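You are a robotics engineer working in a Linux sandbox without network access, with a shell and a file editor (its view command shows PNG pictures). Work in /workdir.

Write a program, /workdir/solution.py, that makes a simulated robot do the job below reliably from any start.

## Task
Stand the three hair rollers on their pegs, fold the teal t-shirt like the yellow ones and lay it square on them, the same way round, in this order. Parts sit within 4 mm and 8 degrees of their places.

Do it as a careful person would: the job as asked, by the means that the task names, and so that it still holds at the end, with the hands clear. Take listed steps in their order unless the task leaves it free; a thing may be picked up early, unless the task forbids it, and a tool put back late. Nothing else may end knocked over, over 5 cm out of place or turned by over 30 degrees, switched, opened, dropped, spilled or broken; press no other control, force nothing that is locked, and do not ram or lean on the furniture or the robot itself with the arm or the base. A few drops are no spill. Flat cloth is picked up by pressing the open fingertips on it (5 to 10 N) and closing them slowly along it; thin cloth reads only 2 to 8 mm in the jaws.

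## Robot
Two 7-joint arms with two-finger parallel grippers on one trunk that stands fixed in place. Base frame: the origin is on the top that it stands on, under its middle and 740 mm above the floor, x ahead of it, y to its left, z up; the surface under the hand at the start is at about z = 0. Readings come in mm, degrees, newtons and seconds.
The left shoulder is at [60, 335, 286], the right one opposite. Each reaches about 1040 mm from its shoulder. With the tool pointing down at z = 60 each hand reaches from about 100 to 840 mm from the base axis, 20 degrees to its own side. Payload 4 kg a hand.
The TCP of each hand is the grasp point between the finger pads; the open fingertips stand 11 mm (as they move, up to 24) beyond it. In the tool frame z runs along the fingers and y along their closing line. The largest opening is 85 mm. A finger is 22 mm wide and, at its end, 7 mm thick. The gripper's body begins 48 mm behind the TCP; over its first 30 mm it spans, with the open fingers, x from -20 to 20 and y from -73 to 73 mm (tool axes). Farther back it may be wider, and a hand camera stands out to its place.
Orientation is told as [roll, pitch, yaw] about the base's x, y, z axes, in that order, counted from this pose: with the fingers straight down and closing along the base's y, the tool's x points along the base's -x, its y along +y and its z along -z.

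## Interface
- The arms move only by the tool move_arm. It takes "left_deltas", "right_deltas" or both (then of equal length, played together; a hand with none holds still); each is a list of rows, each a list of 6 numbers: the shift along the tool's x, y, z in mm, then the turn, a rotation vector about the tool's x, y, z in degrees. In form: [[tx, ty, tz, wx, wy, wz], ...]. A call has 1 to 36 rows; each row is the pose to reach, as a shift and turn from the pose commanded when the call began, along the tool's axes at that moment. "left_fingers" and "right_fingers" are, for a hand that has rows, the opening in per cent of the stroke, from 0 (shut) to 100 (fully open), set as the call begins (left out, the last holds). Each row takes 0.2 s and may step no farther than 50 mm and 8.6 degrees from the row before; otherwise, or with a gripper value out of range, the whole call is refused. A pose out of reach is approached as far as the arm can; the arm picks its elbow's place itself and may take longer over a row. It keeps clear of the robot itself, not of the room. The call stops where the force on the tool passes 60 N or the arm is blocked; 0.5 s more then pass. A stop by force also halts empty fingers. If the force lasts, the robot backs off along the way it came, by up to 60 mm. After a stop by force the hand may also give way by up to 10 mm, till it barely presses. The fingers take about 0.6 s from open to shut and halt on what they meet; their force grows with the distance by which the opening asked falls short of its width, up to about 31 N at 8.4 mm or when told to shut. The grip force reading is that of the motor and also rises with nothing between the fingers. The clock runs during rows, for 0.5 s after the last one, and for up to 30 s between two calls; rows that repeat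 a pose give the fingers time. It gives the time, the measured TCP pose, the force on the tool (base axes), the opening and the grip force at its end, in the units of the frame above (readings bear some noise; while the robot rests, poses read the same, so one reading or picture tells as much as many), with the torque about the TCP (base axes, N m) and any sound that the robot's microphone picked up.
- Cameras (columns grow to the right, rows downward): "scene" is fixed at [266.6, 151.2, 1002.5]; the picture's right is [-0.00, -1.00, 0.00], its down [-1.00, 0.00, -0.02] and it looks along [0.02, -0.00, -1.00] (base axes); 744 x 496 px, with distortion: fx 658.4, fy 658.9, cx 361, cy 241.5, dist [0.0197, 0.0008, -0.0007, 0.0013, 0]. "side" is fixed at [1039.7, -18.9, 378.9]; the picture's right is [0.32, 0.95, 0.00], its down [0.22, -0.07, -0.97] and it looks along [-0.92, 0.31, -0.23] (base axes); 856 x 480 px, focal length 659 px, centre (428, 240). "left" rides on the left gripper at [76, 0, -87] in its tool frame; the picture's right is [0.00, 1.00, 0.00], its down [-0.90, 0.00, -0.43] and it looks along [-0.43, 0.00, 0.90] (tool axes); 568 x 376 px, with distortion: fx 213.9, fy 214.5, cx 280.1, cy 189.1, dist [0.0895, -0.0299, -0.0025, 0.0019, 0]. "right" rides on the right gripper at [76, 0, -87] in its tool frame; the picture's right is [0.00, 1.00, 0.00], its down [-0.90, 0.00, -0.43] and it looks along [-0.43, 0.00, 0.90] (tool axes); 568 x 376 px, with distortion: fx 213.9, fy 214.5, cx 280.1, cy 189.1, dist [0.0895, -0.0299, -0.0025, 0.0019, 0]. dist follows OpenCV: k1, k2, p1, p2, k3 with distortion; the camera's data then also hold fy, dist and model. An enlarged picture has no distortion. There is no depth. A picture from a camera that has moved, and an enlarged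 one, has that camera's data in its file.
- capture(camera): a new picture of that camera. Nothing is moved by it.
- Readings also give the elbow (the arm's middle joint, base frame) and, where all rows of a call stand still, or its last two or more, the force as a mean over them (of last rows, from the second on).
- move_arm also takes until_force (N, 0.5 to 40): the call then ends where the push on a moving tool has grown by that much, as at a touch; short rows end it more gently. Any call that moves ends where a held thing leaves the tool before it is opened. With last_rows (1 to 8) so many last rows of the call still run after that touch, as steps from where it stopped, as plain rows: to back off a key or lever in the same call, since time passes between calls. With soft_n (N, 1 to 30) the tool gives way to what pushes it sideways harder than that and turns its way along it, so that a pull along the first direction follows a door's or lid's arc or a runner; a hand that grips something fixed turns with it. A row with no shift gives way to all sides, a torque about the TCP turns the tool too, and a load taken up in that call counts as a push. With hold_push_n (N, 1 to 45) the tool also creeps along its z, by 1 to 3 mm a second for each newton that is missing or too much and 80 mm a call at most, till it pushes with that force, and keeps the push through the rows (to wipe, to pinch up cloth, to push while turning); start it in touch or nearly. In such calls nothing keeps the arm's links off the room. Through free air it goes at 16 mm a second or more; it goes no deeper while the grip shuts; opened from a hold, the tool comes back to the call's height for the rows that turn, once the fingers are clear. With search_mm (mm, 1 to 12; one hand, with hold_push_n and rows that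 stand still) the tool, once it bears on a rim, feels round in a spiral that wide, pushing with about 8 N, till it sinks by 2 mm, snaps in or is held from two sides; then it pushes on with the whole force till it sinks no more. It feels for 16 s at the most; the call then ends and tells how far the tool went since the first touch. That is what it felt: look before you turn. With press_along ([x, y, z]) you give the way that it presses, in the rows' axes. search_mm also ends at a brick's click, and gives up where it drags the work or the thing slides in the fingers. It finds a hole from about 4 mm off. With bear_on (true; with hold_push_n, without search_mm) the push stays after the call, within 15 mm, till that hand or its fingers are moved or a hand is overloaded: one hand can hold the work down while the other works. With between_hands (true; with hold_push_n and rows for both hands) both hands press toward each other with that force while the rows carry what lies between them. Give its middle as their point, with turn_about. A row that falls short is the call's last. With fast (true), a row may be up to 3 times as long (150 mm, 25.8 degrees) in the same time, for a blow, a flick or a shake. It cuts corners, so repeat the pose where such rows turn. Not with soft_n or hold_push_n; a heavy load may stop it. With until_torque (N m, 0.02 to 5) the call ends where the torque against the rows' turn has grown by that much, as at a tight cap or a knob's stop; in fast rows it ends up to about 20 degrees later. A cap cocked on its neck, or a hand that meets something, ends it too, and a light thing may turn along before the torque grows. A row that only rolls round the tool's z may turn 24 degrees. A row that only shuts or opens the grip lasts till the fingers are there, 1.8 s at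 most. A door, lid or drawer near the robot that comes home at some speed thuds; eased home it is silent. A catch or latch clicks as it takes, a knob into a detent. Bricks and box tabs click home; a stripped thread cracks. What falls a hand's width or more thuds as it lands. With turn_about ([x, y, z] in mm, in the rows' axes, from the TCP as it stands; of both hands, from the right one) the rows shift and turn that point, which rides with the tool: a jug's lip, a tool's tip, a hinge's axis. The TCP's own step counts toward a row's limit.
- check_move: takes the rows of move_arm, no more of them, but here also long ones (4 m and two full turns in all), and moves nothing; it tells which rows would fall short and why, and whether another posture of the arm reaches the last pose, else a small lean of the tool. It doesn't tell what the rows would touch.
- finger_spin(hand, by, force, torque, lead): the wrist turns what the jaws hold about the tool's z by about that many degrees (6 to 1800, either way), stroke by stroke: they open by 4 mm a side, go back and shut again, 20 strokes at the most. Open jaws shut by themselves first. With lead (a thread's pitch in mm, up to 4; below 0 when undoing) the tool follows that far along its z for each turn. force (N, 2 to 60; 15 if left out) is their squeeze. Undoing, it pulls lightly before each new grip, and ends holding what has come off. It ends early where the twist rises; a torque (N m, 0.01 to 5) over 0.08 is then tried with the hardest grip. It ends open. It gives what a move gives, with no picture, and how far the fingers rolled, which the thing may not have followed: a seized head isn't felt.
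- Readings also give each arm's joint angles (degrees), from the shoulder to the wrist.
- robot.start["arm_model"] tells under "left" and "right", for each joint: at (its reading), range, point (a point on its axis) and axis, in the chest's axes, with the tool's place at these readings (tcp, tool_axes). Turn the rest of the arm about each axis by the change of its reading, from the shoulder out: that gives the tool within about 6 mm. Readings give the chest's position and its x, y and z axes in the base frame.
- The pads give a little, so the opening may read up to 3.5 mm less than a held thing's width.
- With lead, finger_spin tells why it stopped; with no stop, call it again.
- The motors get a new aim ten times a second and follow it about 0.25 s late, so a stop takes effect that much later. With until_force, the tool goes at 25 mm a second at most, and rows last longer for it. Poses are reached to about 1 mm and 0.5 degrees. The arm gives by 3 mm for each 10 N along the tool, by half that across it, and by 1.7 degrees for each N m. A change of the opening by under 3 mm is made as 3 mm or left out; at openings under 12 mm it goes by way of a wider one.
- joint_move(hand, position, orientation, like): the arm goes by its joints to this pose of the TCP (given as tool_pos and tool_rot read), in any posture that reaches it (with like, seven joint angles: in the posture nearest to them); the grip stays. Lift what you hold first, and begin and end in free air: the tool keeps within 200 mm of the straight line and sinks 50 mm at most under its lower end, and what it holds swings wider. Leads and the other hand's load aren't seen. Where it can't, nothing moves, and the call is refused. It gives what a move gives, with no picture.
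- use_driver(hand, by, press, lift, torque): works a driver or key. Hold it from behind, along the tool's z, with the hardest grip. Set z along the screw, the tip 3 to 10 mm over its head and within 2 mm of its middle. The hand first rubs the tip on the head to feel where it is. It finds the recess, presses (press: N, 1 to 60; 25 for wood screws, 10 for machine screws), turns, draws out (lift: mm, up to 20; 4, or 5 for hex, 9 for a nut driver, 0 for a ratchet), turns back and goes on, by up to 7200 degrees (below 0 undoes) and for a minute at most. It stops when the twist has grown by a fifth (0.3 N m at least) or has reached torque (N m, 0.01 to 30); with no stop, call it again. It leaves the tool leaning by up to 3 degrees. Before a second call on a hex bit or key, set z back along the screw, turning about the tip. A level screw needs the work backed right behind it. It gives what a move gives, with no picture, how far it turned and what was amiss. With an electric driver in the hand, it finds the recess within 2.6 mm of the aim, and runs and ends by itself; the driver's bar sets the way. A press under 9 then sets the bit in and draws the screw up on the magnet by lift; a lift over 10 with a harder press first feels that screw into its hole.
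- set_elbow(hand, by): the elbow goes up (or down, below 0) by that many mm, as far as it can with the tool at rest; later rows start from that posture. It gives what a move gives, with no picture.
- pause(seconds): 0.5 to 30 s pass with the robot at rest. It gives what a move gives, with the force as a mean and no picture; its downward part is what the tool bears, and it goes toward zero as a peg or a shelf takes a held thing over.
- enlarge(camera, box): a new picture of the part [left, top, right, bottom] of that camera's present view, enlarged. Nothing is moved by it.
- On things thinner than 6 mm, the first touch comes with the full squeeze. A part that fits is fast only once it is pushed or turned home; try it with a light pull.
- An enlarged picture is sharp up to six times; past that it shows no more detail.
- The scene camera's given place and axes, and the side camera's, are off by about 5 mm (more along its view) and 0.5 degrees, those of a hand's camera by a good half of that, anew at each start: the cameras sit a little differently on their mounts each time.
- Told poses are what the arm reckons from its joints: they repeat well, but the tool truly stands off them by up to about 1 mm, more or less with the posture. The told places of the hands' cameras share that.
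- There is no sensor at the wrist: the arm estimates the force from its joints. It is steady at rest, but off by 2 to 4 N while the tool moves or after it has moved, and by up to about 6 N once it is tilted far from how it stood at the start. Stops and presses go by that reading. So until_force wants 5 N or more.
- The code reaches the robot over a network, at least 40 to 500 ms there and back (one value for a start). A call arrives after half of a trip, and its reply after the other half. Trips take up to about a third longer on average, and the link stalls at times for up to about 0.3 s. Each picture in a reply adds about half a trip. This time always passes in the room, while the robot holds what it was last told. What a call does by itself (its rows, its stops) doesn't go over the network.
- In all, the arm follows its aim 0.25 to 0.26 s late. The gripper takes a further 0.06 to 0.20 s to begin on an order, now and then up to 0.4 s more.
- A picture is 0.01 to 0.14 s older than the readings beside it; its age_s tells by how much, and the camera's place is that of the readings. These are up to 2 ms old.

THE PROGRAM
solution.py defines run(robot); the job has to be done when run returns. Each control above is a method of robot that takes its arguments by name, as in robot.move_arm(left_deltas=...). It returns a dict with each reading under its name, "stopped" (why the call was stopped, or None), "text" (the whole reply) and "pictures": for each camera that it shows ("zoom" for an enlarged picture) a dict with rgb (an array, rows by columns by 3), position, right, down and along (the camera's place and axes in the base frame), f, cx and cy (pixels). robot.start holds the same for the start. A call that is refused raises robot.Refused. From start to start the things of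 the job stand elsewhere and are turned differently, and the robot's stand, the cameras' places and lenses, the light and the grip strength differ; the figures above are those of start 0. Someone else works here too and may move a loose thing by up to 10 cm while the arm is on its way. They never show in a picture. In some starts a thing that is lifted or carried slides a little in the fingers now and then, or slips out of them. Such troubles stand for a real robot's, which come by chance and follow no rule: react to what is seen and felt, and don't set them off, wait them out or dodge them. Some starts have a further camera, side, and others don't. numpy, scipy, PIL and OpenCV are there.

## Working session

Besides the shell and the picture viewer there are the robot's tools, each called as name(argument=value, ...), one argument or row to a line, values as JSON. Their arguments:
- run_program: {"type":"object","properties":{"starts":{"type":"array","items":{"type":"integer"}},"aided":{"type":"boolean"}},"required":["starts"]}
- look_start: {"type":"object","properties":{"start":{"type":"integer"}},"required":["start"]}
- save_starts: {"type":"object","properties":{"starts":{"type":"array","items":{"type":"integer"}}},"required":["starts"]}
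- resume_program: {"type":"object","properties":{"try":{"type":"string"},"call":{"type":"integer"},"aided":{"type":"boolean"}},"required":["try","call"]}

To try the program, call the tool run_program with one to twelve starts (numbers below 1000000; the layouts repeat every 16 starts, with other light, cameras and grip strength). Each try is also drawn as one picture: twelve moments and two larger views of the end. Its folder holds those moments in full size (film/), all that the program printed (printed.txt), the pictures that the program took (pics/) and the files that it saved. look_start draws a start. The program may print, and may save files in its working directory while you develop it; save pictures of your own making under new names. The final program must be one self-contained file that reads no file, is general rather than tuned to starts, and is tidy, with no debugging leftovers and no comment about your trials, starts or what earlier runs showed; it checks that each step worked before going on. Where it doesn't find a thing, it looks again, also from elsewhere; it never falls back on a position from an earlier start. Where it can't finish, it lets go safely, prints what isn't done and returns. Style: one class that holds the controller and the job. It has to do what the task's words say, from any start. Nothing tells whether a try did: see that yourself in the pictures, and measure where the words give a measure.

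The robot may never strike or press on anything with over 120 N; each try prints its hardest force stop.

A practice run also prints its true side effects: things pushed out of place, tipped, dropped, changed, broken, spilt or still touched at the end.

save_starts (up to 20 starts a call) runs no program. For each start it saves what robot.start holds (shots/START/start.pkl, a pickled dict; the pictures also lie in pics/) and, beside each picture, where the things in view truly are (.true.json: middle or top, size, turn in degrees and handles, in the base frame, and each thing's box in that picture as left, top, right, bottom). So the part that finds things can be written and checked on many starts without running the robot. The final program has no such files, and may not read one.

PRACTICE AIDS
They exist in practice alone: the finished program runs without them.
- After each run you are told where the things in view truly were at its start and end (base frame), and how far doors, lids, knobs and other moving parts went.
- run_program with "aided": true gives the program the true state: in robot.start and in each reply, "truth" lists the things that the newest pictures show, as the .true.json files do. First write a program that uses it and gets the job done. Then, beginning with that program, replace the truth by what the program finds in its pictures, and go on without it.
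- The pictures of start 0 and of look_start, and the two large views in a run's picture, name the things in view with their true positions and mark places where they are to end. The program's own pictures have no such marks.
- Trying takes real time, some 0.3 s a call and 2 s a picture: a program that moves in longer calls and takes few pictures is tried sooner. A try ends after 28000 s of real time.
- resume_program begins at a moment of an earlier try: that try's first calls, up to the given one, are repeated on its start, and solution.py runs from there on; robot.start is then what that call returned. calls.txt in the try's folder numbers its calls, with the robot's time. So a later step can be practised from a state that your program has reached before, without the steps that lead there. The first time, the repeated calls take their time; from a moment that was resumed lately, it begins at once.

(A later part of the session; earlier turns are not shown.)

```bash
cd /workdir; cat dev/rollers.py
```

```text
    # ---- hair rollers

    def circles(self, picture, middle, z, peg=False):
        """The rollers' bores, or the pegs' tops, that lie on the level z round about middle."""
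        steps = np.arange(-260.0, 260.0)
        grid = middle + np.stack(np.meshgrid(steps, steps, indexing="ij"), -1)
        rgb, seen = top_view(picture, z, grid, hand=False)
        rgb = cv2.GaussianBlur(rgb.astype(np.float32), (0, 0), 0.8)
        level = np.log(rgb[..., 1] + 6) if peg else np.log(np.maximum(rgb[..., 0] - rgb[..., 1], 0) + 6)
        inside, outside = (7.0, 11.5) if peg else (12.5, 7.5)

        def ring(image, radius):
            return np.array([cv2.warpAffine(image, np.c_[np.eye(2), radius * along(a)], image.shape,
                                            flags=cv2.INTER_LINEAR | cv2.WARP_INVERSE_MAP) for a in range(0, 360, 24)])
        edges = np.sort(ring(level, inside) - ring(level, outside), 0)
        score = edges[2] + edges.mean(0)
        if not peg:
            score += 0.5 * (ring(level, 13.5) - ring(level, 17.5)).mean(0)
        pink = np.median(ring(chroma(rgb, 0.5)[..., 0].copy(), inside), 0) - self.wood[picture["camera"]][0] > 0.3
        good = (edges[2] > (0.3 if peg else 0.1)) & (pink != peg) & ndimage.minimum_filter(seen, 21, mode="constant")
        found = []
        for i, j in np.argwhere(good & (score == ndimage.maximum_filter(score, 21))):
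            near = np.s_[i - 4:i + 5, j - 4:j + 5]
            weight = np.maximum(score[near] - 0.75 * score[i, j], 1e-9)
            found.append(np.tensordot(weight, grid[near], 2) / weight.sum())
        return found

    def facing(self, hand, point):
        """The yaw with which the hand's camera looks outwards over the point."""
        return heading(point - self.shoulder[hand][:2]) - 30

    def look_down(self, hand, point, height, turn=0.0):
        """A picture with the hand's camera right over the point."""
        yaw = self.facing(hand, point) + turn
        self.travel(hand, [*(point + CAMERA_OUT * along(yaw)), height], yaw)
        return self.capture(hand)

    def see_stand(self, picture, near):
        """The stand's three places as (xy, has a roller), or nothing; and the bare pegs in view."""
        pegs = self.circles(picture, near, PEG_TOP, peg=True)
        sites = [(p, False) for p in pegs] + [(p, True) for p in self.circles(picture, near, SEAT + ROLLER_LENGTH)]

        def misfit(three):
            a, b, c = (site[0] for site in three)
            return abs(dist(a, c) - 2 * PEG_PITCH) + 2 * dist((a + c) / 2, b)
        stand = min(itertools.permutations(sites, 3), key=misfit, default=())
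        self.note("stand", stand, stand and misfit(stand))
        return list(stand) if stand and misfit(stand) < 12 else [], [p for p in pegs if dist(p, near) < 160]

    def find_stand(self):
        """Look at the stand from above: where it was last, then at each dark brown block in view."""
        def hints():
            if self.stand:
                yield self.stand[1][0]
            for picture in self.views():
                yield from self.blobs(self.mask(picture, "brown", SEAT), 3000, 20000)[:2]
        for hint in hints():
            for _ in range(2):
                hand = self.nearer_hand(hint)
                picture = self.look_down(hand, hint, 270)
                stand, pegs = self.see_stand(picture, hint)
                if stand:
                    self.stand = stand
                    return hand, picture
                if not pegs:
                    break
                hint = np.mean(pegs, 0)
        raise RuntimeError("the roller stand was not found")

    def loose_pink(self, picture):
        """Pink blobs, less the rollers that are on the stand."""
        pink = self.mask(picture, "pink", 35.0)
        eye = np.asarray(picture["position"])
        for place, taken in self.stand:
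            for z in np.arange(SEAT, SEAT + ROLLER_LENGTH + 1, 15.5) if taken else ():
                spot = eye[:2] + (place - eye[:2]) * (eye[2] - 35) / (eye[2] - z)
                pink &= np.linalg.norm(GRID - spot, axis=-1) > 28
        return self.blobs(pink, 350, 9000)

    def standing_rollers(self, picture, near):
        seated = [project(picture, [[*p, SEAT + ROLLER_LENGTH]]) for p, taken in self.stand if taken]
        return [p for p in self.circles(picture, near, BOARD + ROLLER_LENGTH)
                if all(dist(project(picture, [[*p, BOARD + ROLLER_LENGTH]]), q) > 14 for q in seated)]

    def calibrate(self, hand, roller):
        """The roller seems to move as the hand turns round it, by as much as the camera sits off its told place."""
        first = tool_axes(self.pose[hand])[:2, :2]
        again = self.standing_rollers(self.look_down(hand, roller, 165, -130), roller)
        shift = min((p - roller for p in again), key=np.linalg.norm, default=None)
        if shift is not None and np.linalg.norm(shift) < 22:
            self.camera_shift[hand] = np.r_[np.linalg.solve(first - tool_axes(self.pose[hand])[:2, :2], shift), 0]
            self.note("camera", self.camera_shift[hand])

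    def upright(self, point, yaw, lean):
        """A pose that leans about the jaws' closing line only, towards the side of the hand's camera."""
        return np.r_[point, -lean * along(yaw), yaw]

    def inward_lean(self, hand, point, yaw):
        """The least such lean with which the elbow bends far enough for a point close to the shoulder."""
        rel = np.asarray(point, float) - self.shoulder[hand]
        leans = np.radians(np.arange(0, 41))
        span = np.linalg.norm(rel + 310 * np.c_[np.outer(np.sin(leans), along(yaw)), np.cos(leans)], axis=1)
        return float(np.argmax(np.r_[span[:-1] > 260, True]))

    def take_roller(self, hand, roller, peg):
        """Grip the standing roller near this place; gives the lean that it is held with, or None."""
        for attempt in range(4):
            loose = self.standing_rollers(self.look_down(hand, roller, 165), roller)
            self.note("loose", loose)
            if not loose:
                return None
            before, roller = roller, min(loose, key=lambda p: dist(p, roller))
            if dist(before, roller) < 25:
                if hand in self.camera_shift or attempt > 1:
                    break
                self.calibrate(hand, roller)
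        others = [p for p in loose if p is not roller] + [p for p, _ in self.stand]
        yaw, grip = self.facing(hand, roller), BOARD + GRIP_HEIGHT

        def crowding(turn):
            pads = [roller + side * 36 * along(yaw + turn + 90) for side in (-1, 1)]
            return abs(turn) / 20 + sum(max(48 - dist(p, q), 0) for p in others for q in pads)
        yaw += min(range(-90, 21, 10), key=crowding)
        lean = max(self.inward_lean(hand, [*peg, SEAT + GRIP_HEIGHT], self.facing(hand, peg)),
                   self.inward_lean(hand, [*roller, grip], yaw))
        self.move({hand: [self.upright([*roller, z], yaw, lean) for z in (135, 100)]}, step=70, turn=16, rest=1, jaws={hand: 50})
        if self.move({hand: self.upright([*roller, grip], yaw, lean)}, step=16, rest=1):
            self.move({hand: self.pose[hand]}, rest=3, jaws={hand: 21})
            if 24 < self.reply[hand + "_grip_width"] < 34 and self.move({hand: self.pose[hand] + [0, 0, 110, 0, 0, 0]}, step=40):
                return lean
        self.let_go([hand], 50, 90)
        return None

    def seat_roller(self, hand, peg, lean):
        """Carry the held roller to the bare peg, look at that once more, and push the roller down over it."""
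        for _ in range(3):
            yaw = self.facing(hand, peg)
            if not self.move({hand: self.at(hand, [*(peg + CAMERA_OUT * along(yaw)), 175], yaw)}, step=40, rest=1):
                break
            pegs = self.circles(self.capture(hand), peg, PEG_TOP, peg=True)
            self.note("pegs", pegs)
            before, peg = peg, min(pegs, key=lambda p: dist(p, peg), default=peg)
            if dist(before, peg) < 25:
                break
        over = [self.upright([*peg, GRIP_HEIGHT + z], yaw, lean) for z in (118, 82)]
        if self.reply[hand + "_grip_width"] > 24 and self.move({hand: over}, step=30, rest=1):
            self.move({hand: self.upright([*peg, GRIP_HEIGHT + SEAT - 4], yaw, lean)}, step=10, until_force=7)
            self.note("depth", self.reply[hand + "_tool_pos"][2] - GRIP_HEIGHT)
            if self.reply[hand + "_tool_pos"][2] - GRIP_HEIGHT > PEG_TOP - 18:
                self.move({hand: self.pose[hand]}, rest=2, hold_push_n=10, search_mm=7,
                          press_along=[float(v) for v in -tool_axes(self.pose[hand])[2]])
                self.adopt_measured(hand)
                self.note("depth after search", self.reply[hand + "_tool_pos"][2] - GRIP_HEIGHT)
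        self.let_go([hand], 46, 80)

    def do_rollers(self):
        for _ in range(12):
            hand, picture = self.find_stand()
            bare = [p for p, taken in self.stand if not taken]
            if not bare:
                return
            peg = min(bare, key=lambda p: dist(p, self.shoulder[hand][:2]))
            hints = self.standing_rollers(picture, peg) or next(
                filter(None, map(self.loose_pink, itertools.chain([picture], self.views()))), None)
            if not hints:
                raise RuntimeError("a hair roller was not found")
            roller = min(hints, key=lambda p: dist(p, peg))
            if dist(roller, self.shoulder[hand][:2]) < self.too_near:
                self.travel(hand, PARK[hand], -180)
                hand = OTHER[hand]
            lean = self.take_roller(hand, roller, peg)
            if lean is not None:
                self.seat_roller(hand, peg, lean)
            if hand != self.nearer_hand(peg):
                self.travel(hand, [400, 200 if hand == "left" else -200, 350], -180)
        raise RuntimeError("not all hair rollers are on their pegs")
```

```bash
cd /workdir; cat dev/cloth.py
```

```text
    # ---- cloth: basic moves

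    def outward_yaw(self, hand, point):
        """The yaw that leaves the wrist untwisted at this point."""
        return heading(np.subtract(point[:2], self.shoulder[hand][:2])) - 180

    def left_yaw(self, towards):
        """The yaw with which the cloth leaves the left hand untwisted on this heading."""
        return towards - self.left_turn

    def lead(self, ways, yaws=None, speed=80.0, **options):
        """Lead the hands through their lists of points, in step with each other; the cloth has to stay in those that hold it."""
        count = max(map(len, ways.values()))
        lines = {h: self.line(h, list(way) + [way[-1]] * (count - len(way)), (yaws or {}).get(h)) for h, way in ways.items()}
        done = self.move(lines, step=speed, turn=max(8.0, speed / 5), **options)
        if not all(map(self.holds, self.holding)):
            raise RuntimeError("the shirt slipped out")
        return done

    def above(self, hand, z):
        """The hand's place, raised to this height if it is lower."""
        return [*self.pose[hand][:2], max(self.pose[hand][2], z)]

    def holds(self, hand, least=0.6):
        return least < self.reply[hand + "_grip_width"] < 30

    def pinch(self, grips, z=0.0):
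        """Pinch up the cloth that lies on the level z; grips gives for each hand the place, the yaw and the opening."""
        down = {h: self.level(h, [*p, z + 23], yaw) for h, (p, yaw, _) in grips.items()}
        for pose in down.values():
            lean = np.radians(pose[3:5])
            pose[:3] += [*(-13 * lean), 23 * np.cos(np.hypot(*lean)) + 11 * np.sin(np.hypot(*lean)) - 23]
        if not self.move({h: [*self.line(h, [[*p, z + 130]], yaw), down[h] + 26 * UP] for h, (p, yaw, _) in grips.items()},
                         step=110, turn=22, jaws={h: grip[2] for h, grip in grips.items()}):
            raise RuntimeError("the hands did not get to the shirt")
        self.move(down, step=13)
        self.move({h: [self.pose[h] + k * UP for k in (1.2, 2.4, 3.6)] for h in grips}, jaws={h: 0 for h in grips})
        self.holding |= set(grips)
        if all(self.holds(h, 2.2) for h in grips):
            return True
        self.release(grips, 60, 70)
        return False

    def release(self, hands, opening=50.0, rise=0.0):
        """Open the jaws and draw back along the fingers."""
        back = {h: np.r_[-tool_axes(self.pose[h])[:, 2], 0, 0, 0] for h in hands}
        self.holding -= set(hands)
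        self.move({h: [self.pose[h] + k * back[h] for k in (0.5, 1, 2 + rise / 4, 2 + rise)] for h in hands},
                  step=100, jaws={h: opening for h in hands})

    def is_clear(self, points):
        """Whether these places are on the table and off the pile, the roller board and the robot's feet."""
        first, last = self.stand[0][0], self.stand[2][0]
        pile, board = np.abs(local(self.pile, points)), np.abs(local(np.r_[self.stand[1][0], heading(last - first)], points))
        return ((np.abs(points[..., 0] - 320 - self.ahead / 2) < 215 + self.ahead / 2)
                & ((pile[0] > 135) | (pile[1] > 160)) & ((board[0] > 95) | (board[1] > 260)))

    def tip(self, mask, direction, inset=16.0):
        """A place just inside the cloth's farthest tip in this direction, and the heading that leads inwards from it."""
        points = GRID[mask & self.is_clear(GRID)]
        if len(points) < 300:
            raise RuntimeError("the shirt is not in view")
        reach = points @ direction
        end = points[(reach > reach.max() - 4) & (np.linalg.norm(points - points[reach.argmax()], axis=1) < 20)].mean(0)
        inward = unit(points[np.linalg.norm(points - end, axis=1) < 50].mean(0) - end)
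        return end + inset * inward, heading(inward)

    def look_from(self, hand, view):
        """The shirt's outline as the hand's camera shows it from this point."""
        if dist(self.pose[hand][:3], view) > 10:
            self.lead({hand: [self.above(hand, 220), view]}, {hand: -180}, 110, rest=1, jaws={hand: 85})
        return self.see_shirt(hand)

    def pinch_tip(self, hand, point, inward, z=0.0):
        yaw = self.near_yaw(hand, point, inward, self.outward_yaw(hand, point))
        if hand == "left":
            self.left_turn = round(inward - yaw) % 360
        return self.pinch({hand: (point, yaw, 38)}, z)

    def put_down(self):
        """Lower what the hands still hold onto the middle of the bench and let it go."""
        self.holding = set(filter(self.holds, self.holding))
        self.move({h: self.pose[h] for h in HANDS}, rest=2, jaws={h: 85 for h in HANDS if h not in self.holding})
        if len(self.holding) == 2:
            self.move({h: self.line(h, [self.above(h, 300), [430, y, 420]], -180) for h, y in zip(HANDS, (280, 20))})
            self.release(["left"], 85)
        for hand in list(self.holding):
            other = OTHER[hand]
            self.move({other: self.line(other, [self.above(other, 330), PARK[other]], -180)})
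            self.move({hand: self.line(hand, [self.above(hand, 300), [470, 60, 600], self.work(0, 260, 110)], -180)})
            self.release([hand], 85, 90)

    # ---- cloth: unfolding

    def hang_and_pass(self, hand, aside=0.0):
        """Let the shirt hang from the hand, draw its low end over the table and take that with the other hand."""
        other, left = OTHER[hand], hand == "left"
        start, end = np.array([[455.0, -95.0], [490.0, 440.0]] if left else [[410.0, 250.0], [320.0 + self.ahead, -220.0]])
        view = [420, -10, 340] if left else [440, 230, 340]
        yaws = [self.left_yaw(-95) if left else self.outward_yaw(hand, p) for p in (start, end)]
        self.lead({hand: [self.above(hand, 250), [*start, 670]], other: [self.above(other, 330), PARK[other]]},
                  {hand: yaws[0], other: -180}, jaws={other: 85})
        top = self.pose[hand]
        self.move({hand: [top - 70 * UP, top, top, top - 70 * UP, top]}, step=140, turn=25, rest=2)
        if not self.lead({hand: [[*(start + s * (end - start)), z] for s, z in ((0.08, 590), (0.7, 330), (1, 310))],
                          other: [PARK[other], PARK[other], view]}, {hand: yaws[1]}, 55):
            raise RuntimeError("the arms were in each other's way")
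        for inset in (16, 22, 30):
            if self.pinch_tip(other, *self.tip(self.look_from(other, view), along(heading(start - end) + aside), inset)):
                return
        raise RuntimeError("the tip of the shirt was missed")

    def span(self):
        return dist(self.pose["left"][:3], self.pose["right"][:3])

    def keep_in(self, hand):
        """Bring the hands near each other and leave the shirt to this one."""
        self.lead({"left": [[450, 320, 400]], "right": [[420, 30, 400]]}, {"right": -160})
        self.release([OTHER[hand]], 70)

    def stretch(self):
        """Hold the shirt up taut in front of the robot; gives how far apart the hands are then."""
        half, x = min(220, self.span() / 2), 480 + 0.8 * self.ahead
        self.lead({h: [self.above(h, 220), [x, 150 + side * half, 470]] for h, side in zip(HANDS, (1, -1))},
                  {"left": self.left_yaw(-90), "right": -150})
        self.lead({h: [[x, 150 + side * 280, 470]] for h, side in zip(HANDS, (1, -1))}, speed=30, until_force=6)
        self.note("span", self.span())
        return self.span()

    def draw_out(self):
        """Draw the stretched shirt onto the table, free the right hand and look.

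        Gives the outline, and the shirt's frame if what trails is the sleeve of the side that the left hand holds.
        """
        half = self.span() / 2 - 6
        ways = {"left": [[500, 150 + half, 400], [350, 345, 230], [220, 280, 125]],
                "right": [[500, 150 - half, 400], [350, -150, 230], [185, -175, 130]]}
        self.lead({h: np.add(way, [self.ahead, 0, 0]) for h, way in ways.items()}, speed=45)
        self.release(["right"], 70)
        self.lead({"left": [[220 + self.ahead, 262, 190]], "right": [self.above("right", 230)]})
        mask = self.look_from("right", [490 + 0.6 * self.ahead, 90, 380])
        end, _ = self.tip(mask, along(0), 0)
        frame, gap = self.fit_edge(mask, frame_through(end, 268, 355, -42), SHOULDER[:-4])
        _, mirrored_gap = self.fit_edge(mask, frame_through(end, -268, 355, 42), SHOULDER[:-4] * [-1, 1])
        self.note("trailing", gap, mirrored_gap)
        return mask, frame if gap < min(mirrored_gap, 5.6) else None

    def pick_up(self, mask):
        """Take the shirt with the right hand, by a tip that lies on the bare table, or else off the pile."""
        self.lead({"left": [PARK["left"]]}, {"left": -180}, 110)
        points = GRID[mask & self.is_clear(GRID)]
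        if len(points) > 600:
            return self.pinch_tip("right", *self.tip(mask, unit(max(points - GRID[mask].mean(0), key=np.linalg.norm)), 20))
        hand = self.nearer_hand(self.pile[:2])
        return mask.any() and self.pinch_tip(hand, GRID[mask].mean(0), self.pile[2], PILE_TOP + 12)

    def unfold(self):
        """Go from grip to grip until the left hand has a hem corner and the right one the shoulder of that side; then lay the shirt open.

        The lowest tip of the hanging shirt leads to two opposite corners; what trails from those tells which they are.
        """
        by_corner = False
        for aside in (0, 0, 30, -30, 0, 30):
            if "left" not in self.holding:
                self.hang_and_pass("right", aside)
                if not by_corner:
                    self.keep_in("left")
            if "right" not in self.holding:
                self.hang_and_pass("left")
            by_corner = self.stretch() > 505
            if not by_corner:
                self.keep_in("right")
                continue
            mask, frame = self.draw_out()
            if frame is not None:
                shoulder = self.border(mask, place(frame, 114, 380), along(frame[2])) - 22 * along(frame[2])
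                if self.pinch({"right": (shoulder, frame[2], 38)}):
                    self.lead({"left": [[240 + self.ahead, 280, 300], [430, 300, 430]], "right": [self.above("right", 200), [340, -10, 430]]},
                              {"left": self.left_yaw(-110), "right": -110}, 60)
                    return self.turn_over(self.hold_up(402), 40)
            elif self.pinch_tip("right", *self.tip(mask, along(-25))):
                self.release(["left"], 70)
        raise RuntimeError("the shirt's corners were not found")
```

```bash
cd /workdir; cat dev/fold.py
```

```text
    # ---- cloth: seeing it on the table

    def work(self, u, v, z):
        return [*place(self.bench, u, v), z]

    def survey(self):
        """The shirt's outline on the map, from two looks of the left hand."""
        teal, best = np.zeros(GRID.shape[:2], bool), np.full(GRID.shape[:2], np.inf)
        rgb = np.zeros(GRID.shape[:2] + (3,), np.uint8)  # DEV
        self.lead({h: [self.above(h, 250)] for h in HANDS}, speed=110, jaws={h: 85 for h in HANDS})
        self.reset_postures()
        for point in (self.work(14, 339, 400), self.work(-12, 140, 290)):
            self.lead({"left": [point], "right": [PARK["right"]]}, {"left": self.bench[2] - 187, "right": -180}, 110, rest=1)
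            self.last_look = picture = self.capture("left")
            slant = np.linalg.norm(GRID - picture["position"][:2], axis=-1) / picture["position"][2]
            better = top_view(picture, 4.0)[1] & (slant < best)
            teal[better], best[better] = self.mask(picture, "teal", 4.0)[better], slant[better]
            rgb[better] = top_view(picture, 4.0)[0][better]  # DEV
        self.seen_rgb = rgb  # DEV
        self.shirt = ndimage.binary_fill_holes(largest(ndimage.binary_closing(teal, iterations=3)))
        if not self.shirt.any():
            raise RuntimeError("the teal shirt was not found")
        return self.shirt

    def fit_edge(self, mask, frame, edge):
        """The frame near this one that lays the edge on the mask's outline best, and the mean gap that is left."""
        gap = np.minimum((ndimage.distance_transform_edt(mask) + ndimage.distance_transform_edt(~mask) - 0.5) * CELL, 14)
        middle = edge.mean(0)
        du, dv = (a.ravel() for a in np.meshgrid(np.arange(-66, 67, 3.0), np.arange(-54, 55, 3.0)))
        middles = place(frame, middle[0] + du, middle[1] + dv)
        turns = np.arange(-24, 25, 3.0)
        gaps = np.array([gap[cell(middles[:, None] + place(np.array([0, 0, frame[2] + t]), *(edge - middle).T))].mean(1) for t in turns])
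        i, k = np.unravel_index((gaps + (du ** 2 + dv ** 2) / 5000 + turns[:, None] ** 2 / 800).argmin(), gaps.shape)
        return frame_through(middles[k], *middle, frame[2] + turns[i]), gaps[i, k]

    def fit_box(self, mask, near):
        """The frame (middle, heading near this one), width and length of the rectangle that fits the mask."""
        points = GRID[mask]

        def bounds(h):
            return np.percentile(local(np.array([0, 0, h]), points), [2, 98], axis=1)
        h = min(near + np.arange(-44, 45), key=lambda h: np.diff(bounds(h), axis=0).prod())
        low, high = bounds(h)
        return np.r_[place(np.array([0, 0, h]), *(low + high) / 2), h], *((high - low) / 0.96)

    def border(self, mask, start, direction):
        """Where the cloth ends, going from a place on it in this direction."""
        way = start + np.outer(np.arange(0, 300), direction)
        return way[np.argmin(np.r_[mask[cell(way)][:-1], False])]

    def enlarge(self, picture, point, reach):
        """A sharper picture of the square round the point."""
        pixels = project(picture, point + reach * np.array([[1, 1, 0], [1, -1, 0], [-1, 1, 0], [-1, -1, 0]]))
        size = np.array(picture["rgb"].shape[1::-1])
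        box = np.r_[np.clip(pixels.min(0), 0, size - 40), np.clip(pixels.max(0), 40, size)]
        return self.robot.enlarge(camera=picture["camera"], box=[int(v) for v in box])["pictures"]["zoom"]

    def neckline(self, picture, point, towards, z):
        """How plainly the stitched arc of a front neckline shows round the point, open towards this heading."""
        steps = np.arange(-110.0, 111.0)
        rgb, _ = top_view(picture, z, place(np.r_[point, towards], *np.meshgrid(steps, steps)), hand=False)
        level = cv2.GaussianBlur(np.log(rgb[..., 1] + np.float32(5)), (0, 0), 1.3)
        shifts = np.stack(np.meshgrid(np.arange(-24, 25, 1.5), np.arange(-15, 25, 1.5)), -1).reshape(-1, 1, 2)
        rays = along(np.linspace(-140, -25, 48)).T
        scores = []
        for radii in itertools.product((55, 60, 65), (50, 57, 63)):
            inner, on, outer = (cv2.remap(level, *np.moveaxis(110 + shifts + rays * np.add(radii, d), -1, 0).astype(np.float32), cv2.INTER_LINEAR)
                                for d in (-5.5, 0, 5.5))
            dark = np.clip(np.minimum(inner, outer) - on, -0.03, 0.06).reshape(len(shifts), 8, -1).mean(2)
            scores.append(np.sort(dark, 1)[:, 2:6].mean(1).max())
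        return 100 * max(scores)

    def frontness(self, top):
        """How plainly the front neckline shows on the shirt that was just surveyed; top is its frame at the collar."""
        zoom = self.enlarge(self.last_look, np.r_[place(top, 0, 430), 4], 95)
        return self.neckline(zoom, place(top, 0, 460), top[2], 4)

    def look_at_pile(self, point):
        hand = self.nearer_hand(point)
        self.lead({h: [self.above(h, 250), [point[0] - 25, point[1], 380] if h == hand else PARK[h]] for h in HANDS},
                  {h: -180 for h in HANDS}, 110, rest=1, jaws={hand: 85})
        return self.capture(hand)

    def find_pile(self):
        """Look at the yellow shirts from above; their frame heads from the collar to the fold."""
        def hints():
            if self.pile is not None:
                yield self.pile[:2]
            for picture in self.views():
                yield from self.blobs(self.mask(picture, "yellow", PILE_TOP), 6000, 90000)[:1]
        for hint in hints():
            for _ in range(3):
                picture = self.look_at_pile(hint)
                mask = ndimage.binary_fill_holes(largest(self.mask(picture, "yellow", PILE_TOP - 4)))
                if mask.sum() * CELL ** 2 < 6000:
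                    break
                frame, width, length = self.fit_box(mask, 0 if self.pile is None else self.pile[2])
                self.note("pile", frame, width, length)
                self.show(top_view(picture, 45)[0], mask)
                if dist(hint, frame[:2]) < 45 and 180 < min(width, length) and max(width, length) < 260:
                    if self.pile is None:
                        zoom = self.enlarge(picture, np.r_[frame[:2], PILE_TOP], 150)
                        ends = {h: self.neckline(zoom, frame[:2] - 100 * along(h), h + 180, PILE_TOP - 2) for h in frame[2] + [0, 90, 180, -90]}
                        self.note("collar", list(ends.items()))
                        frame[2] = max(ends, key=ends.get)
                    self.pile = frame
                    return
                hint = frame[:2]
        raise RuntimeError("the yellow shirts were not found")

    # ---- cloth: folding

    def choose_bench(self):
        """The shirt is folded between the arms, or farther out and crosswise where it would sweep over the rollers."""
        self.bench, self.ahead = np.array([75.0, 75.0, 7.0]), 0.0
        if local(self.bench, self.stand[1][0])[0] < 150:
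            self.bench, self.ahead = np.array([455.0, -130.0, 90.0]), 190.0

    def pair(self, span, rows, lead=0.0):
        """Ways for the hands that hold the shirt along the bench; each row is u, the height and a shift along the bench."""
        return {"left": [self.work(u + lead, 250 + span / 2 + out, z) for u, z, out in rows],
                "right": [self.work(u, 250 - span / 2 + out, z) for u, z, out in rows]}

    def hold_up(self, length):
        """Bring the held edge of this length over the bench and draw it just taut; gives the span of the hands."""
        rows = [(-100, 430, 50)]
        self.lead(self.pair(min(self.span(), length - 10), rows), {"left": self.left_yaw(self.bench[2] - 180), "right": self.bench[2] - 180}, 60)
        slack = self.lead(self.pair(length + 20, rows), speed=20, until_force=5)
        self.note("span", self.span(), length)
        return self.span() - (0 if slack else 10)

    def lift(self, near, far, opening):
        """Lift the shirt with the right hand at its shoulder and the left one at its hem; gives the span of the hands."""
        clear = GRID[self.is_clear(GRID)]
        far = clear[np.linalg.norm(clear - far, axis=1).argmin()]
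        self.note("grips", near, far)
        yaw, self.left_turn = heading(far - near) - 180, 0
        if not self.pinch({"right": (near, yaw, 40), "left": (far, yaw, opening)}):
            raise RuntimeError("the shirt's edge was missed")
        self.lead({"right": [[*near, 200]], "left": [[*far, 200]]}, speed=60)
        return self.hold_up(max(dist(near, far), 380))

    def lay(self, ways, speed):
        """Lead both hands down to the table and let the cloth go there."""
        if not self.lead(ways, None, speed, rest=1):
            raise RuntimeError("the hands did not get down to the table")
        self.release(HANDS, 40, 90)

    def turn_over(self, span, lead):
        """Draw the shirt, which hangs between the hands, onto the table from the right."""
        self.lead(self.pair(span, [(-300, 445, 20)], lead), speed=55, rest=3)
        self.capture("side")  # DEV
        self.lay(self.pair(span, [(-260, 400, 15), (-100, 235, 6), (70, 70, 0), (106, 34, 0)], lead), 36)

    def lay_strip(self, span):
        """Draw the far side of the hanging shirt onto the table and lay the middle back over it, with the near side under."""
        self.lead(self.pair(span, [(-200, 430, 35)]), speed=55, rest=3)
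        self.lead(self.pair(span, [(-160, 385, 35), (20, 255, 35), (122, 190, 35)]), speed=30, rest=2)
        self.lay(self.pair(span, [(72, 186, 32), (27, 160, 30), (-43, 97, 26), (-77, 40, 24)]), 24)

    def fold_sides(self, slack):
        """Turn the shirt over until it lies smooth with its front up, and fold both sides under; False if it does not lie open."""
        before = np.inf
        for flips in range(7):
            mask = self.survey()
            frame = frame_through(GRID[mask].mean(0), 40, 245, self.bench[2] + 180)
            (top, top_gap), (hem, hem_gap) = self.fit_edge(mask, frame, SHOULDER[22:]), self.fit_edge(mask, frame, HEM)
            length = dist(place(top, FOLD, 440), place(hem, FOLD, 0))
            self.note("ends", top, hem, top_gap, hem_gap, length)
            self.show(self.seen_rgb, mask, lines=[place(top, *SHOULDER[22:].T), place(hem, *HEM.T)])
            if top_gap > 6.5 or flips == 6:
                return False
            front = self.frontness(top)
            up, down = along(top[2]), -along(hem[2])
            if (front > 3.6 or front > max(before + 0.6, 2.4)) and max(top_gap - 1, hem_gap) < 3.2 + slack + flips / 2 and 410 < length < 480:
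                self.lay_strip(self.lift(self.border(mask, place(top, FOLD + 2, 390), up) - 24 * up,
                                         self.border(mask, place(hem, FOLD, 60), down) - 24 * down, 50))
                return True
            corner = place(hem, 150, 28) if hem_gap < 4.5 else self.tip(mask, along(self.bench[2] - 50), 22)[0]
            self.turn_over(self.lift(self.border(mask, place(top, 116, 380), up) - 22 * up, corner, 44), 35)
            before = front

    def check_strip(self, mask, slack):
        """The frame of the folded strip, with its origin at the collar, if it is straight, of the right width and front up."""
        frame, width, length = self.fit_box(mask, self.bench[2])
        u, v = local(frame, GRID[mask])
        rows = [u[np.abs(v - at) < 10] for at in np.linspace(50 - length / 2, length / 2 - 30, 16)]
        crooked = np.abs(np.array([(-row.min(), row.max()) for row in rows if len(row)]) - 92).max()
        frame[:2] = place(frame, 0, np.percentile(v, 0.3))
        top, _ = self.fit_edge(mask, frame_through(frame[:2], 0, 470, frame[2] + 180), COLLAR)
        off, front = abs(local(frame, place(top, 0, 456))[0]), self.frontness(top)
        self.note("strip", frame, width, length, crooked, off, front)
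        self.show(self.seen_rgb, mask, lines=[place(top, *COLLAR.T)])
        return frame if max(crooked, off) < 16 + 4 * slack and 430 < length < 495 and front > 2.6 else None

    def move_to_pile(self, strip):
        """Lift the strip by its middle, so that it hangs folded in half, and lay it on the pile."""
        pile = self.pile
        sides = {"left": 74, "right": -74}
        if abs(pile[2] - strip[2]) > 50 or any(dist(pile[:2], self.shoulder[h][:2]) > 780 for h in HANDS):
            sides = {self.nearer_hand(pile[:2]): 0}
        grips = {h: (place(strip, u, 242), strip[2] - 270, 50) for h, u in sides.items()}
        if not self.pinch(grips, 1):
            return False
        self.lead({h: [[*p, 150], [*p, 320]] for h, (p, _, _) in grips.items()}, speed=32)
        self.capture("side")  # DEV
        if len(sides) == 1:
            self.lead({h: [[*(place(pile, 0, -250) + place(strip, 0, 242)) / 2, 370]] for h in sides}, speed=45)
        self.lead({h: [[*place(pile, u, -135), 320]] for h, u in sides.items()}, {h: pile[2] - 270 for h in sides}, 45, rest=3)
        self.move({h: [self.at(h, [*place(pile, u, v), PILE_TOP + z], None, -tilt * along(pile[2]))
                       for v, z, tilt in ((-120, 236, 0), (-70, 186, 5), (30, 101, 15), (105, 38, 25))]
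                   for h, u in sides.items()}, step=28, rest=1)
        self.capture("side")  # DEV
        self.release(sides, 44, 90)
        return True

    def lies_on_pile(self):
        """Whether the folded shirt covers the pile squarely, with its collar at their collars."""
        picture, z = self.look_at_pile(self.pile[:2]), PILE_TOP + 17
        mask = ndimage.binary_fill_holes(largest(self.mask(picture, "teal", z)))
        if not mask.any():
            return False
        edges = np.percentile(local(self.pile, GRID[mask]), [0.3, 99.7], axis=1)
        zoom = self.enlarge(picture, np.r_[self.pile[:2], z], 160)
        front = self.neckline(zoom, place(self.pile, 0, -118), self.pile[2] + 180, z)
        self.note("final", edges, front)
        self.end_zoom = zoom  # DEV
        return np.abs(np.abs(edges) - [105, 118]).max() < 25 and np.abs(np.diff(edges, axis=0) - [210, 238]).max() < 27 and front > 2

    def do_shirt(self):
        self.choose_bench()
        self.find_pile()
        slack = 0.0
        for _ in range(12):
            try:
                if self.holding:
                    self.unfold()
                if not self.fold_sides(slack):
                    self.pick_up(self.shirt)
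                    continue
                mask = self.survey()
                self.capture("side")  # DEV
                strip = self.check_strip(mask, slack)
                slack += 1
                if strip is None:
                    frame, width, length = self.fit_box(mask, self.bench[2])
                    self.turn_over(self.lift(*(place(frame, 14 - width / 2, v) for v in (52 - length / 2, length / 2 - 26)), 40), 0)
                    continue
                self.find_pile()
                if self.move_to_pile(strip) and self.lies_on_pile():
                    return
                if self.end_zoom is not None: return  # DEV
            except RuntimeError as trouble:
                self.note("LOST", trouble)
                self.holding = set(filter(self.holds, self.holding))
                if len(self.holding) != 1 or "slipped" not in str(trouble):
                    self.put_down()
        raise RuntimeError("the teal shirt is not folded on the pile")
```

```bash
cd /workdir; cat dev/devtools.py; cat dev/x7.py; cat dev/x8.py; cat dev/mk.sh; cat dev/brief.py
```

```text
import os, time, pickle, re
_log = open('log.txt', 'a')
def log(*a):
    _log.write(' '.join(str(np.round(x, 1).tolist()) if isinstance(x, np.ndarray) else str(x) for x in a) + '\n'); _log.flush()
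_m = re.search(r'start(\d+)', os.getcwd())
START = int(_m.group(1)) if _m else -1
class Spy:
    cap = 1e9
    def __init__(s, robot):
        s.r = robot; s.start = robot.start; s.Refused = robot.Refused; s.n = 0; s.truth = None; s.t = robot.start.get('time', 0); s.things = {}
    def __getattr__(s, name):
        def call(**k):
            if s.t > s.cap: s.cap = 1e9; raise TimeoutError('dev limit')
            t = time.time(); L = getattr(s.r, name)(**k); s.n += 1
            for x in L.get('truth', []) or []:
                if 'teal' in x['name']: s.truth = x
            if 'time' in L:
                hs = [h for h in HANDS if h + '_deltas' in k or k.get('hand') == h]
                n = len(k[hs[0] + '_deltas']) if name == 'move_arm' else 0
                I = lambda v: ','.join('%.0f' % a for a in v)
                log('#%d %s n=%d t=%.1f dt=%.1f real=%.0f' % (s.n, name[:4], n, L['time'], L['time'] - s.t, time.time() - t),
                    *['%s %s F%s w%.1f E%s J%s' % (h[0].upper(), I(L[h + '_tool_pos']), I(L[h + '_contact_force']), L[h + '_grip_width'], I(L[h + '_elbow'][:2]), I(L[h + '_joint angles'])) for h in hs],
                    (L['stopped'] or '')[:110], *[l[:400] for l in L['text'].split('\n') if re.search('hardest|sound|heard|short|reach', l)])
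                s.t = L['time']
            else:
                log('#%d %s %s' % (s.n, name, k.get('camera', '')), *([np.array(s.truth['own_corners'], int), np.array(s.truth['neck'], int), s.truth['lies_open']] if s.truth and name == 'capture' else []))
            return L
        return call
class Dev(Job):
    k = 0
    end_zoom = None
    def capture(self, camera):
        if camera == 'side':
            try: return self.robot.capture(camera=camera)
            except Exception: return None
        self.last = super().capture(camera)
        return self.last
    def note(self, *a):
        def f(x):
            if isinstance(x, np.ndarray): return np.round(x, 1).tolist()
            if isinstance(x, (list, tuple)): return [f(y) for y in x]
            if isinstance(x, (float, np.floating)): return round(float(x), 2)
            return x
        log(*[f(x) for x in a])
    def pinch(self, grips, *a, **k):
        r = super().pinch(grips, *a, **k)
        return r
    def stretch(self, *a, **k):
        span = super().stretch(*a, **k)
        self.robot.capture(camera='scene'); tr = self.robot.truth
        if tr:
            P = np.array(tr['own_corners'] + [tr['neck']]); N = ['hem1', 'hem2', 'slv?1', 'slv?2', 'neck']
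            log('HELD', *['%s=%s(%.0f)' % (h[0], N[np.linalg.norm(P - self.pose[h][:3], axis=1).argmin()], np.linalg.norm(P - self.pose[h][:3], axis=1).min()) for h in HANDS])
        return span
    def zoom(self, camera, point, r=100):
        pic = self.last
        px = project(pic, np.array([[point[0] + a, point[1] + b, 5] for a in (-r, r) for b in (-r, r)]))
        box = [int(v) for v in (*np.maximum(px.min(0), 0), *np.minimum(px.max(0), pic['rgb'].shape[1::-1]))]
        return self.robot.enlarge(camera=camera, box=box)['pictures']['zoom']
    def show(self, rgb, mask=None, marks=(), lines=(), name=''):
        im = np.ascontiguousarray(rgb[..., ::-1]); self.k += 1
        tr = self.robot.truth
        with open('v%02d.pkl' % self.k, 'wb') as f: pickle.dump(dict(rgb=rgb, mask=mask, truth=tr, call=self.robot.n), f)
        px = lambda p: (int((p[1] - MAP_Y[0]) / CELL), int((p[0] - MAP_X[0]) / CELL))
        if mask is not None:
            cv2.drawContours(im, cv2.findContours(mask.astype(np.uint8), cv2.RETR_LIST, cv2.CHAIN_APPROX_NONE)[0], -1, (255, 255, 255), 1)
        if tr:
            for p, c in zip(tr['own_corners'] + [tr['neck']], [(0, 0, 255), (0, 140, 255), (255, 0, 0), (255, 200, 0), (255, 0, 255)]):
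                cv2.circle(im, px(p), 4, c, -1 if p[2] < 70 else 1)
        for p in marks: cv2.drawMarker(im, px(p), (0, 255, 0), cv2.MARKER_CROSS, 10, 1)
        for l in lines: cv2.polylines(im, [np.array([px(p) for p in l])], False, (0, 255, 255), 1)
        im = np.ascontiguousarray(im[::-1, ::-1])
        cv2.imwrite('v%02d.png' % self.k, im)
        log('view', self.k, name)
    def enlarge(self, *a):
        self.z = super().enlarge(*a); return self.z
    def frontness(self, f):
        tr = self.robot.truth; score = super().frontness(f); face, n = None, np.zeros(3)
        if tr:
            h1, h2 = np.array(tr['own_corners'][:2]); n = np.array(tr['neck'])
            face = float(np.cross(h2 - h1, n - (h1 + h2) / 2)[2]) > 0
        self.nz = getattr(self, 'nz', 0) + 1
        pickle.dump((self.z, f.copy(), bool(face), n), open('z%02d.pkl' % self.nz, 'wb'))
        log('FRONT %.1f' % score, {None: '?', True: 'F', False: 'B'}[face], *(['%.0f' % local(f, n)[0]] if tr else []))
        return score

def run(robot):
    j = Dev(Spy(robot))
    try:
        j.robot.cap = 200
        j.do_rollers(); log('ROLLERS %.0f' % j.robot.t); j.robot.cap = j.robot.t + 300
        j.do_shirt()
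        j.capture('side'); log('END', j.robot.truth)
        pickle.dump(j.end_zoom, open('end.pkl', 'wb'))
    except (RuntimeError, TimeoutError) as e:
        log('FAILED', e); print(e)

def run(robot):
    j = Dev(Spy(robot)); j.too_near = 225 if START in (24, 56) else 0
    try:
        j.robot.cap = 200
        j.reset_postures()
        if START % 16 == 8: j.do_rollers()
        else: j.find_stand()
        log('ROLLERS %.0f' % j.robot.t)
        j.choose_bench(); j.find_pile(); j.survey(); j.show(j.seen_rgb, j.shirt)
        pile = j.pile
        if START % 16 != 8:
          for w in (74, 66):
            sides = {"left": w, "right": -w}; strip = np.array([110., 80, 7])
            j.move({h: j.line(h, [[*place(strip, u, 242), 330]], 7 - 270) for h, u in sides.items()})
            j.move({h: j.level(h, [*place(strip, u, 242), 170], 7 - 270) for h, u in sides.items()})
            j.lead({h: [[*place(strip, u, 242), 320]] for h, u in sides.items()})
            j.lead({h: [[*place(pile, u, -135), 320]] for h, u in sides.items()}, {h: pile[2] - 270 for h in sides}, 45)
            j.move({h: [j.at(h, [*place(pile, u, v), PILE_TOP + z], None, -tilt * along(pile[2]))
                       for v, z, tilt in ((-120, 236, 0), (-70, 186, 5), (30, 101, 15), (105, 58, 25))] for h, u in sides.items()}, step=28, rest=1)
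            j.release(sides, 44, 90); j.survey()
        else:
            sides = {"left": 0}; strip = np.array([455., -100, 90])
            j.move({h: j.line(h, [[*place(strip, u, 242), 150]], 90 - 270) for h, u in sides.items()})
            j.lead({h: [[*(place(pile, 0, -250) + place(strip, 0, 242)) / 2, 370]] for h in sides}, speed=45)
            j.lead({h: [[*place(pile, u, -135), 320]] for h, u in sides.items()}, {h: pile[2] - 270 for h in sides}, 45)
            j.move({h: [j.at(h, [*place(pile, u, v), PILE_TOP + z], None, -tilt * along(pile[2]))
                       for v, z, tilt in ((-120, 236, 0), (-70, 186, 5), (30, 101, 15), (105, 48, 25))] for h, u in sides.items()}, step=28, rest=1)
            log('pose', j.pose['left']); j.release(sides, 44, 90); j.look_at_pile(pile[:2])
    except (RuntimeError, TimeoutError) as e:
        log('FAILED', e); print(e)
#!/bin/bash
cd /workdir; cat dev/core.py dev/rollers.py dev/cloth.py dev/fold.py dev/devtools.py "$1" > solution.py; python3 -m py_compile solution.py && echo built
import sys,glob,re
for d in sorted(glob.glob(f'/workdir/runs/{sys.argv[1]}_start*'),key=lambda d:int(re.findall(r'start(\d+)',d)[0])):
    s=re.findall(r'start(\d+)',d)[0]
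    if len(sys.argv)>2 and s not in sys.argv[2].split(','): continue
    out=[]; t=0; v=0; on=False
    for l in open(d+'/log.txt'):
        l=l.strip()
        m=re.search(r' t=([\d.]+)',l)
        if m: t=float(m[1])
        if l.startswith('view'): v=int(l.split()[1])
        if l.startswith('#'):
            if 'out of reach' in l and 'set_' not in l: out.append('REACH'+l.split()[0])
            elif 'stopped' in l and 'as much as was asked' not in l: out.append('STOP'+l.split()[0])
            elif 'join' in l: out.append('reset')
            if 'heard' in l or 'sound' in l: out.append('SOUND'+l.split()[0])
            continue
        if re.match('stand|loose|camera|pegs|depth|view|grips',l): continue
        if l.startswith('ends'): l='v%d ends '%(v+1)+' '.join(l.split()[-3:])
        if l.startswith('trailing'): l='v%d '%v+' '.join(l.split('[')[0].split()[1:])+' %.1f'%min(eval('['+l.split('[')[1].split(']')[0]+']'))
        if l.startswith('END'): l='END t=%.0f'%t
        if l.startswith('span'): l='%.0f'%float(l.split()[1])
        if l.startswith('HELD'): l=l[5:].replace('?','').replace(' ','')
        if l.startswith('pile'): continue
        if l.startswith('LOST') or l.startswith('FAILED'): l+=' t=%.0f'%t
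        out.append(l[:90])
    print('s'+s,'|'.join(out))
```

```bash
cd /workdir; cat runs/023_start4/log.txt | cut -c1-330; ls runs/023_start4; cat runs/023_start4/printed.txt
```

```text
#1 capture scene
#2 move n=3 t=1.7 dt=1.7 real=1 L 340,436,270 F1,0,-1 w85.2 E104,338 J-3,6,20,108,-2,72,-154 
#3 capture left
stand [[[209.6, 439.4], False], [[261.2, 441.9], False], [[312.2, 444.5], False]] 5.85
ROLLERS 2
#4 capture scene
#5 move n=13 t=6.8 dt=5.1 real=4 L 450,490,400 F2,0,0 w85.2 E137,489 J-61,26,-65,71,23,97,2 R 329,-143,380 F1,1,1 w85.2 E50,-214 J101,15,86,89,-14,95,-15 
#6 capture right
pile [370.9, -207.8, 15.0] 197.16 216.82
view 1 
#7 move n=5 t=9.0 dt=2.2 real=1 L 450,490,400 F2,0,0 w85.2 E137,488 J-61,26,-65,71,23,97,1 R 345,-208,380 F0,2,1 w85.2 E73,-223 J89,14,84,90,-11,97,-5 
#8 capture right
pile [370.7, -209.1, 13.0] 198.78 215.49
view 2 
#9 enlarge right
collar [[13.0, 6.0], [103.0, 0.47], [193.0, 0.62], [-77.0, 1.05]]
#10 move n=2 t=10.9 dt=1.9 real=1 L 450,490,400 F2,0,0 w85.2 E137,488 J-61,26,-65,71,23,97,2 R 345,-208,380 F0,2,1 w85.2 E72,-223 J89,14,84,90,-11,97,-5 
#11 move n=5 t=13.0 dt=2.1 real=1 L 409,130,400 F1,-0,-0 w85.2 E208,370 J-12,22,-64,74,20,95,-49 R 359,-300,380 F0,2,0 w85.2 E102,-242 J71,12,81,90,-9,98,11 
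#12 capture left
#13 move n=5 t=15.2 dt=2.2 real=2 L 215,80,290 F1,-0,1 w85.2 E161,333 J3,15,-67,103,12,79,-74 R 359,-300,380 F-0,2,0 w85.2 E102,-242 J71,12,81,90,-9,98,11 
#14 capture left
view 3 
#15 move n=12 t=18.7 dt=3.5 real=3 L 342,187,328 F1,6,-3 w85.2 E267,471 J-31,37,-99,95,32,96,13 R 360,34,331 F1,-7,3 w85.2 E58,-15 J93,48,98,76,-50,104,-91 
#16 move n=4 t=20.2 dt=1.5 real=1 L 341,183,170 F1,-0,0 w85.2 E307,474 J-28,44,-88,120,48,68,1 R 359,36,170 F2,0,1 w85.2 E47,24 J94,56,88,95,-57,85,-84 
#17 move n=2 t=21.4 dt=1.2 real=1 L 341,185,321 F0,5,1 w85.2 E257,471 J-33,36,-99,97,32,92,15 R 360,34,319 F3,-5,-4 w85.2 E56,-20 J93,46,95,78,-48,102,-92 
#18 move n=10 t=23.8 dt=2.4 real=2 L 254,-73,320 F1,-1,1 w85.2 E283,240 J24,36,-73,79,34,89,-16 R 277,-242,321 F2,2,-0 w85.2 E73,-145 J90,25,101,105,-17,98,-62  left hand out of reach, approached as far as the arm can: row 8 (row 8: the arm would meet the other arm; short by 26.0 mm and 0.0 degrees)
#19 move n=17 t=25.3 dt=1.5 real=1 L 250,-91,312 F0,0,1 w85.2 E286,221 J28,37,-71,78,35,89,-17 R 275,-259,311 F1,1,0 w85.2 E77,-191 J88,18,94,106,-13,94,-68  left hand out of reach, approached as far as the arm can: row 1 (row 1: the arm would meet the other arm; short by 5.0 mm and 0.0 degrees)
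#20 move n=4 t=27.2 dt=1.9 real=1 L 251,-91,404 F2,-1,-1 w45.0 E263,215 J32,35,-72,62,34,104,-13 R 305,-254,399 F1,-0,0 w44.0 E94,-196 J81,18,90,88,-12,110,-68 
#21 move n=2 t=28.5 dt=1.3 real=1 L 250,-90,405 F2,-1,-1 w84.9 E263,214 J32,34,-72,62,34,104,-13 R 304,-254,398 F1,2,0 w84.9 E43,-198 J104,18,112,93,-12,102,-69 
#22 move n=5 t=31.0 dt=2.5 real=1 L 411,131,400 F2,-1,-1 w84.9 E199,362 J-10,20,-59,74,17,95,-46 R 360,-300,380 F2,2,1 w84.9 E98,-294 J53,6,54,89,-4,96,1 
#23 capture left
#24 move n=5 t=33.2 dt=2.2 real=1 L 216,81,291 F1,-0,0 w84.9 E154,330 J5,14,-64,103,11,79,-72 R 360,-300,380 F2,2,1 w84.9 E98,-294 J53,6,54,89,-4,96,1 
#25 capture left
#26 move n=12 t=36.9 dt=3.7 real=2 L 346,184,326 F5,20,-7 w84.9 E237,464 J-34,33,-95,96,28,91,19 R 360,38,335 F-2,-21,8 w84.9 E92,-149 J82,25,52,78,-22,84,-115 
#27 move n=4 t=38.4 dt=1.5 real=1 L 344,182,168 F4,14,-6 w84.9 E284,463 J-28,39,-82,119,43,62,7 R 358,39,172 F-2,-14,6 w84.9 E108,-97 J80,34,47,96,-30,60,-107 
#28 move n=2 t=39.6 dt=1.2 real=1 L 344,179,321 F-3,16,4 w84.9 E200,451 J-37,27,-92,98,24,84,26 R 362,36,318 F7,-16,-4 w84.9 E99,-142 J81,26,51,78,-22,83,-115 
#29 move n=10 t=42.4 dt=2.8 real=2 L 224,-175,320 F1,-2,1 w84.9 E257,138 J46,42,-60,61,35,94,-18 R 254,-303,320 F1,2,1 w84.9 E96,-274 J66,8,67,106,-3,97,-74 
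#30 move n=15 t=46.1 dt=3.7 real=2 L 449,-126,111 F-15,0,8 w84.9 E430,186 J22,71,-62,48,34,89,19 R 493,-253,105 F16,-1,-7 w84.9 E357,-142 J34,56,47,76,-29,89,-64 
#31 move n=4 t=48.2 dt=2.1 real=1 L 489,-119,195 F-17,1,4 w45.0 E410,153 J28,69,-60,26,33,106,26 R 531,-246,188 F18,-3,-5 w45.0 E365,-164 J30,55,48,60,-28,105,-68 
#32 move n=3 t=49.7 dt=1.5 real=3 L 486,-117,250 F-15,3,-0 w84.9 E356,176 J29,53,-54,49,42,91,14 R 532,-244,251 F19,-3,-2 w84.9 E251,-130 J48,40,71,83,-37,84,-56 
#33 move n=5 t=51.4 dt=1.7 real=1 L 347,-78,330 F-1,-3,1 w84.9 E252,224 J30,32,-37,66,11,88,-10 R 487,-167,319 F1,-4,0 w84.9 E190,-158 J55,30,64,80,-31,90,-45 stopped in row 3 (right hand): the arm was blocked (hand on the other arm); the commanded pose is now the meas hardest press of base, trunk or arm so far: 153 N
#34 capture left
#35 move n=5 t=53.7 dt=2.3 real=1 L 211,78,293 F1,0,0 w84.9 E90,295 J57,6,0,103,-2,79,-57 R 361,-319,394 F1,1,2 w84.9 E96,-303 J47,5,46,87,1,98,-3  hardest press of base, trunk or arm so far: 153 N
#36 capture left
calls.txt
film
film.png
log.txt
pics
printed.txt
solution.py
v01.pkl
v01.png
v02.pkl
v02.png
v03.pkl
v03.png
```

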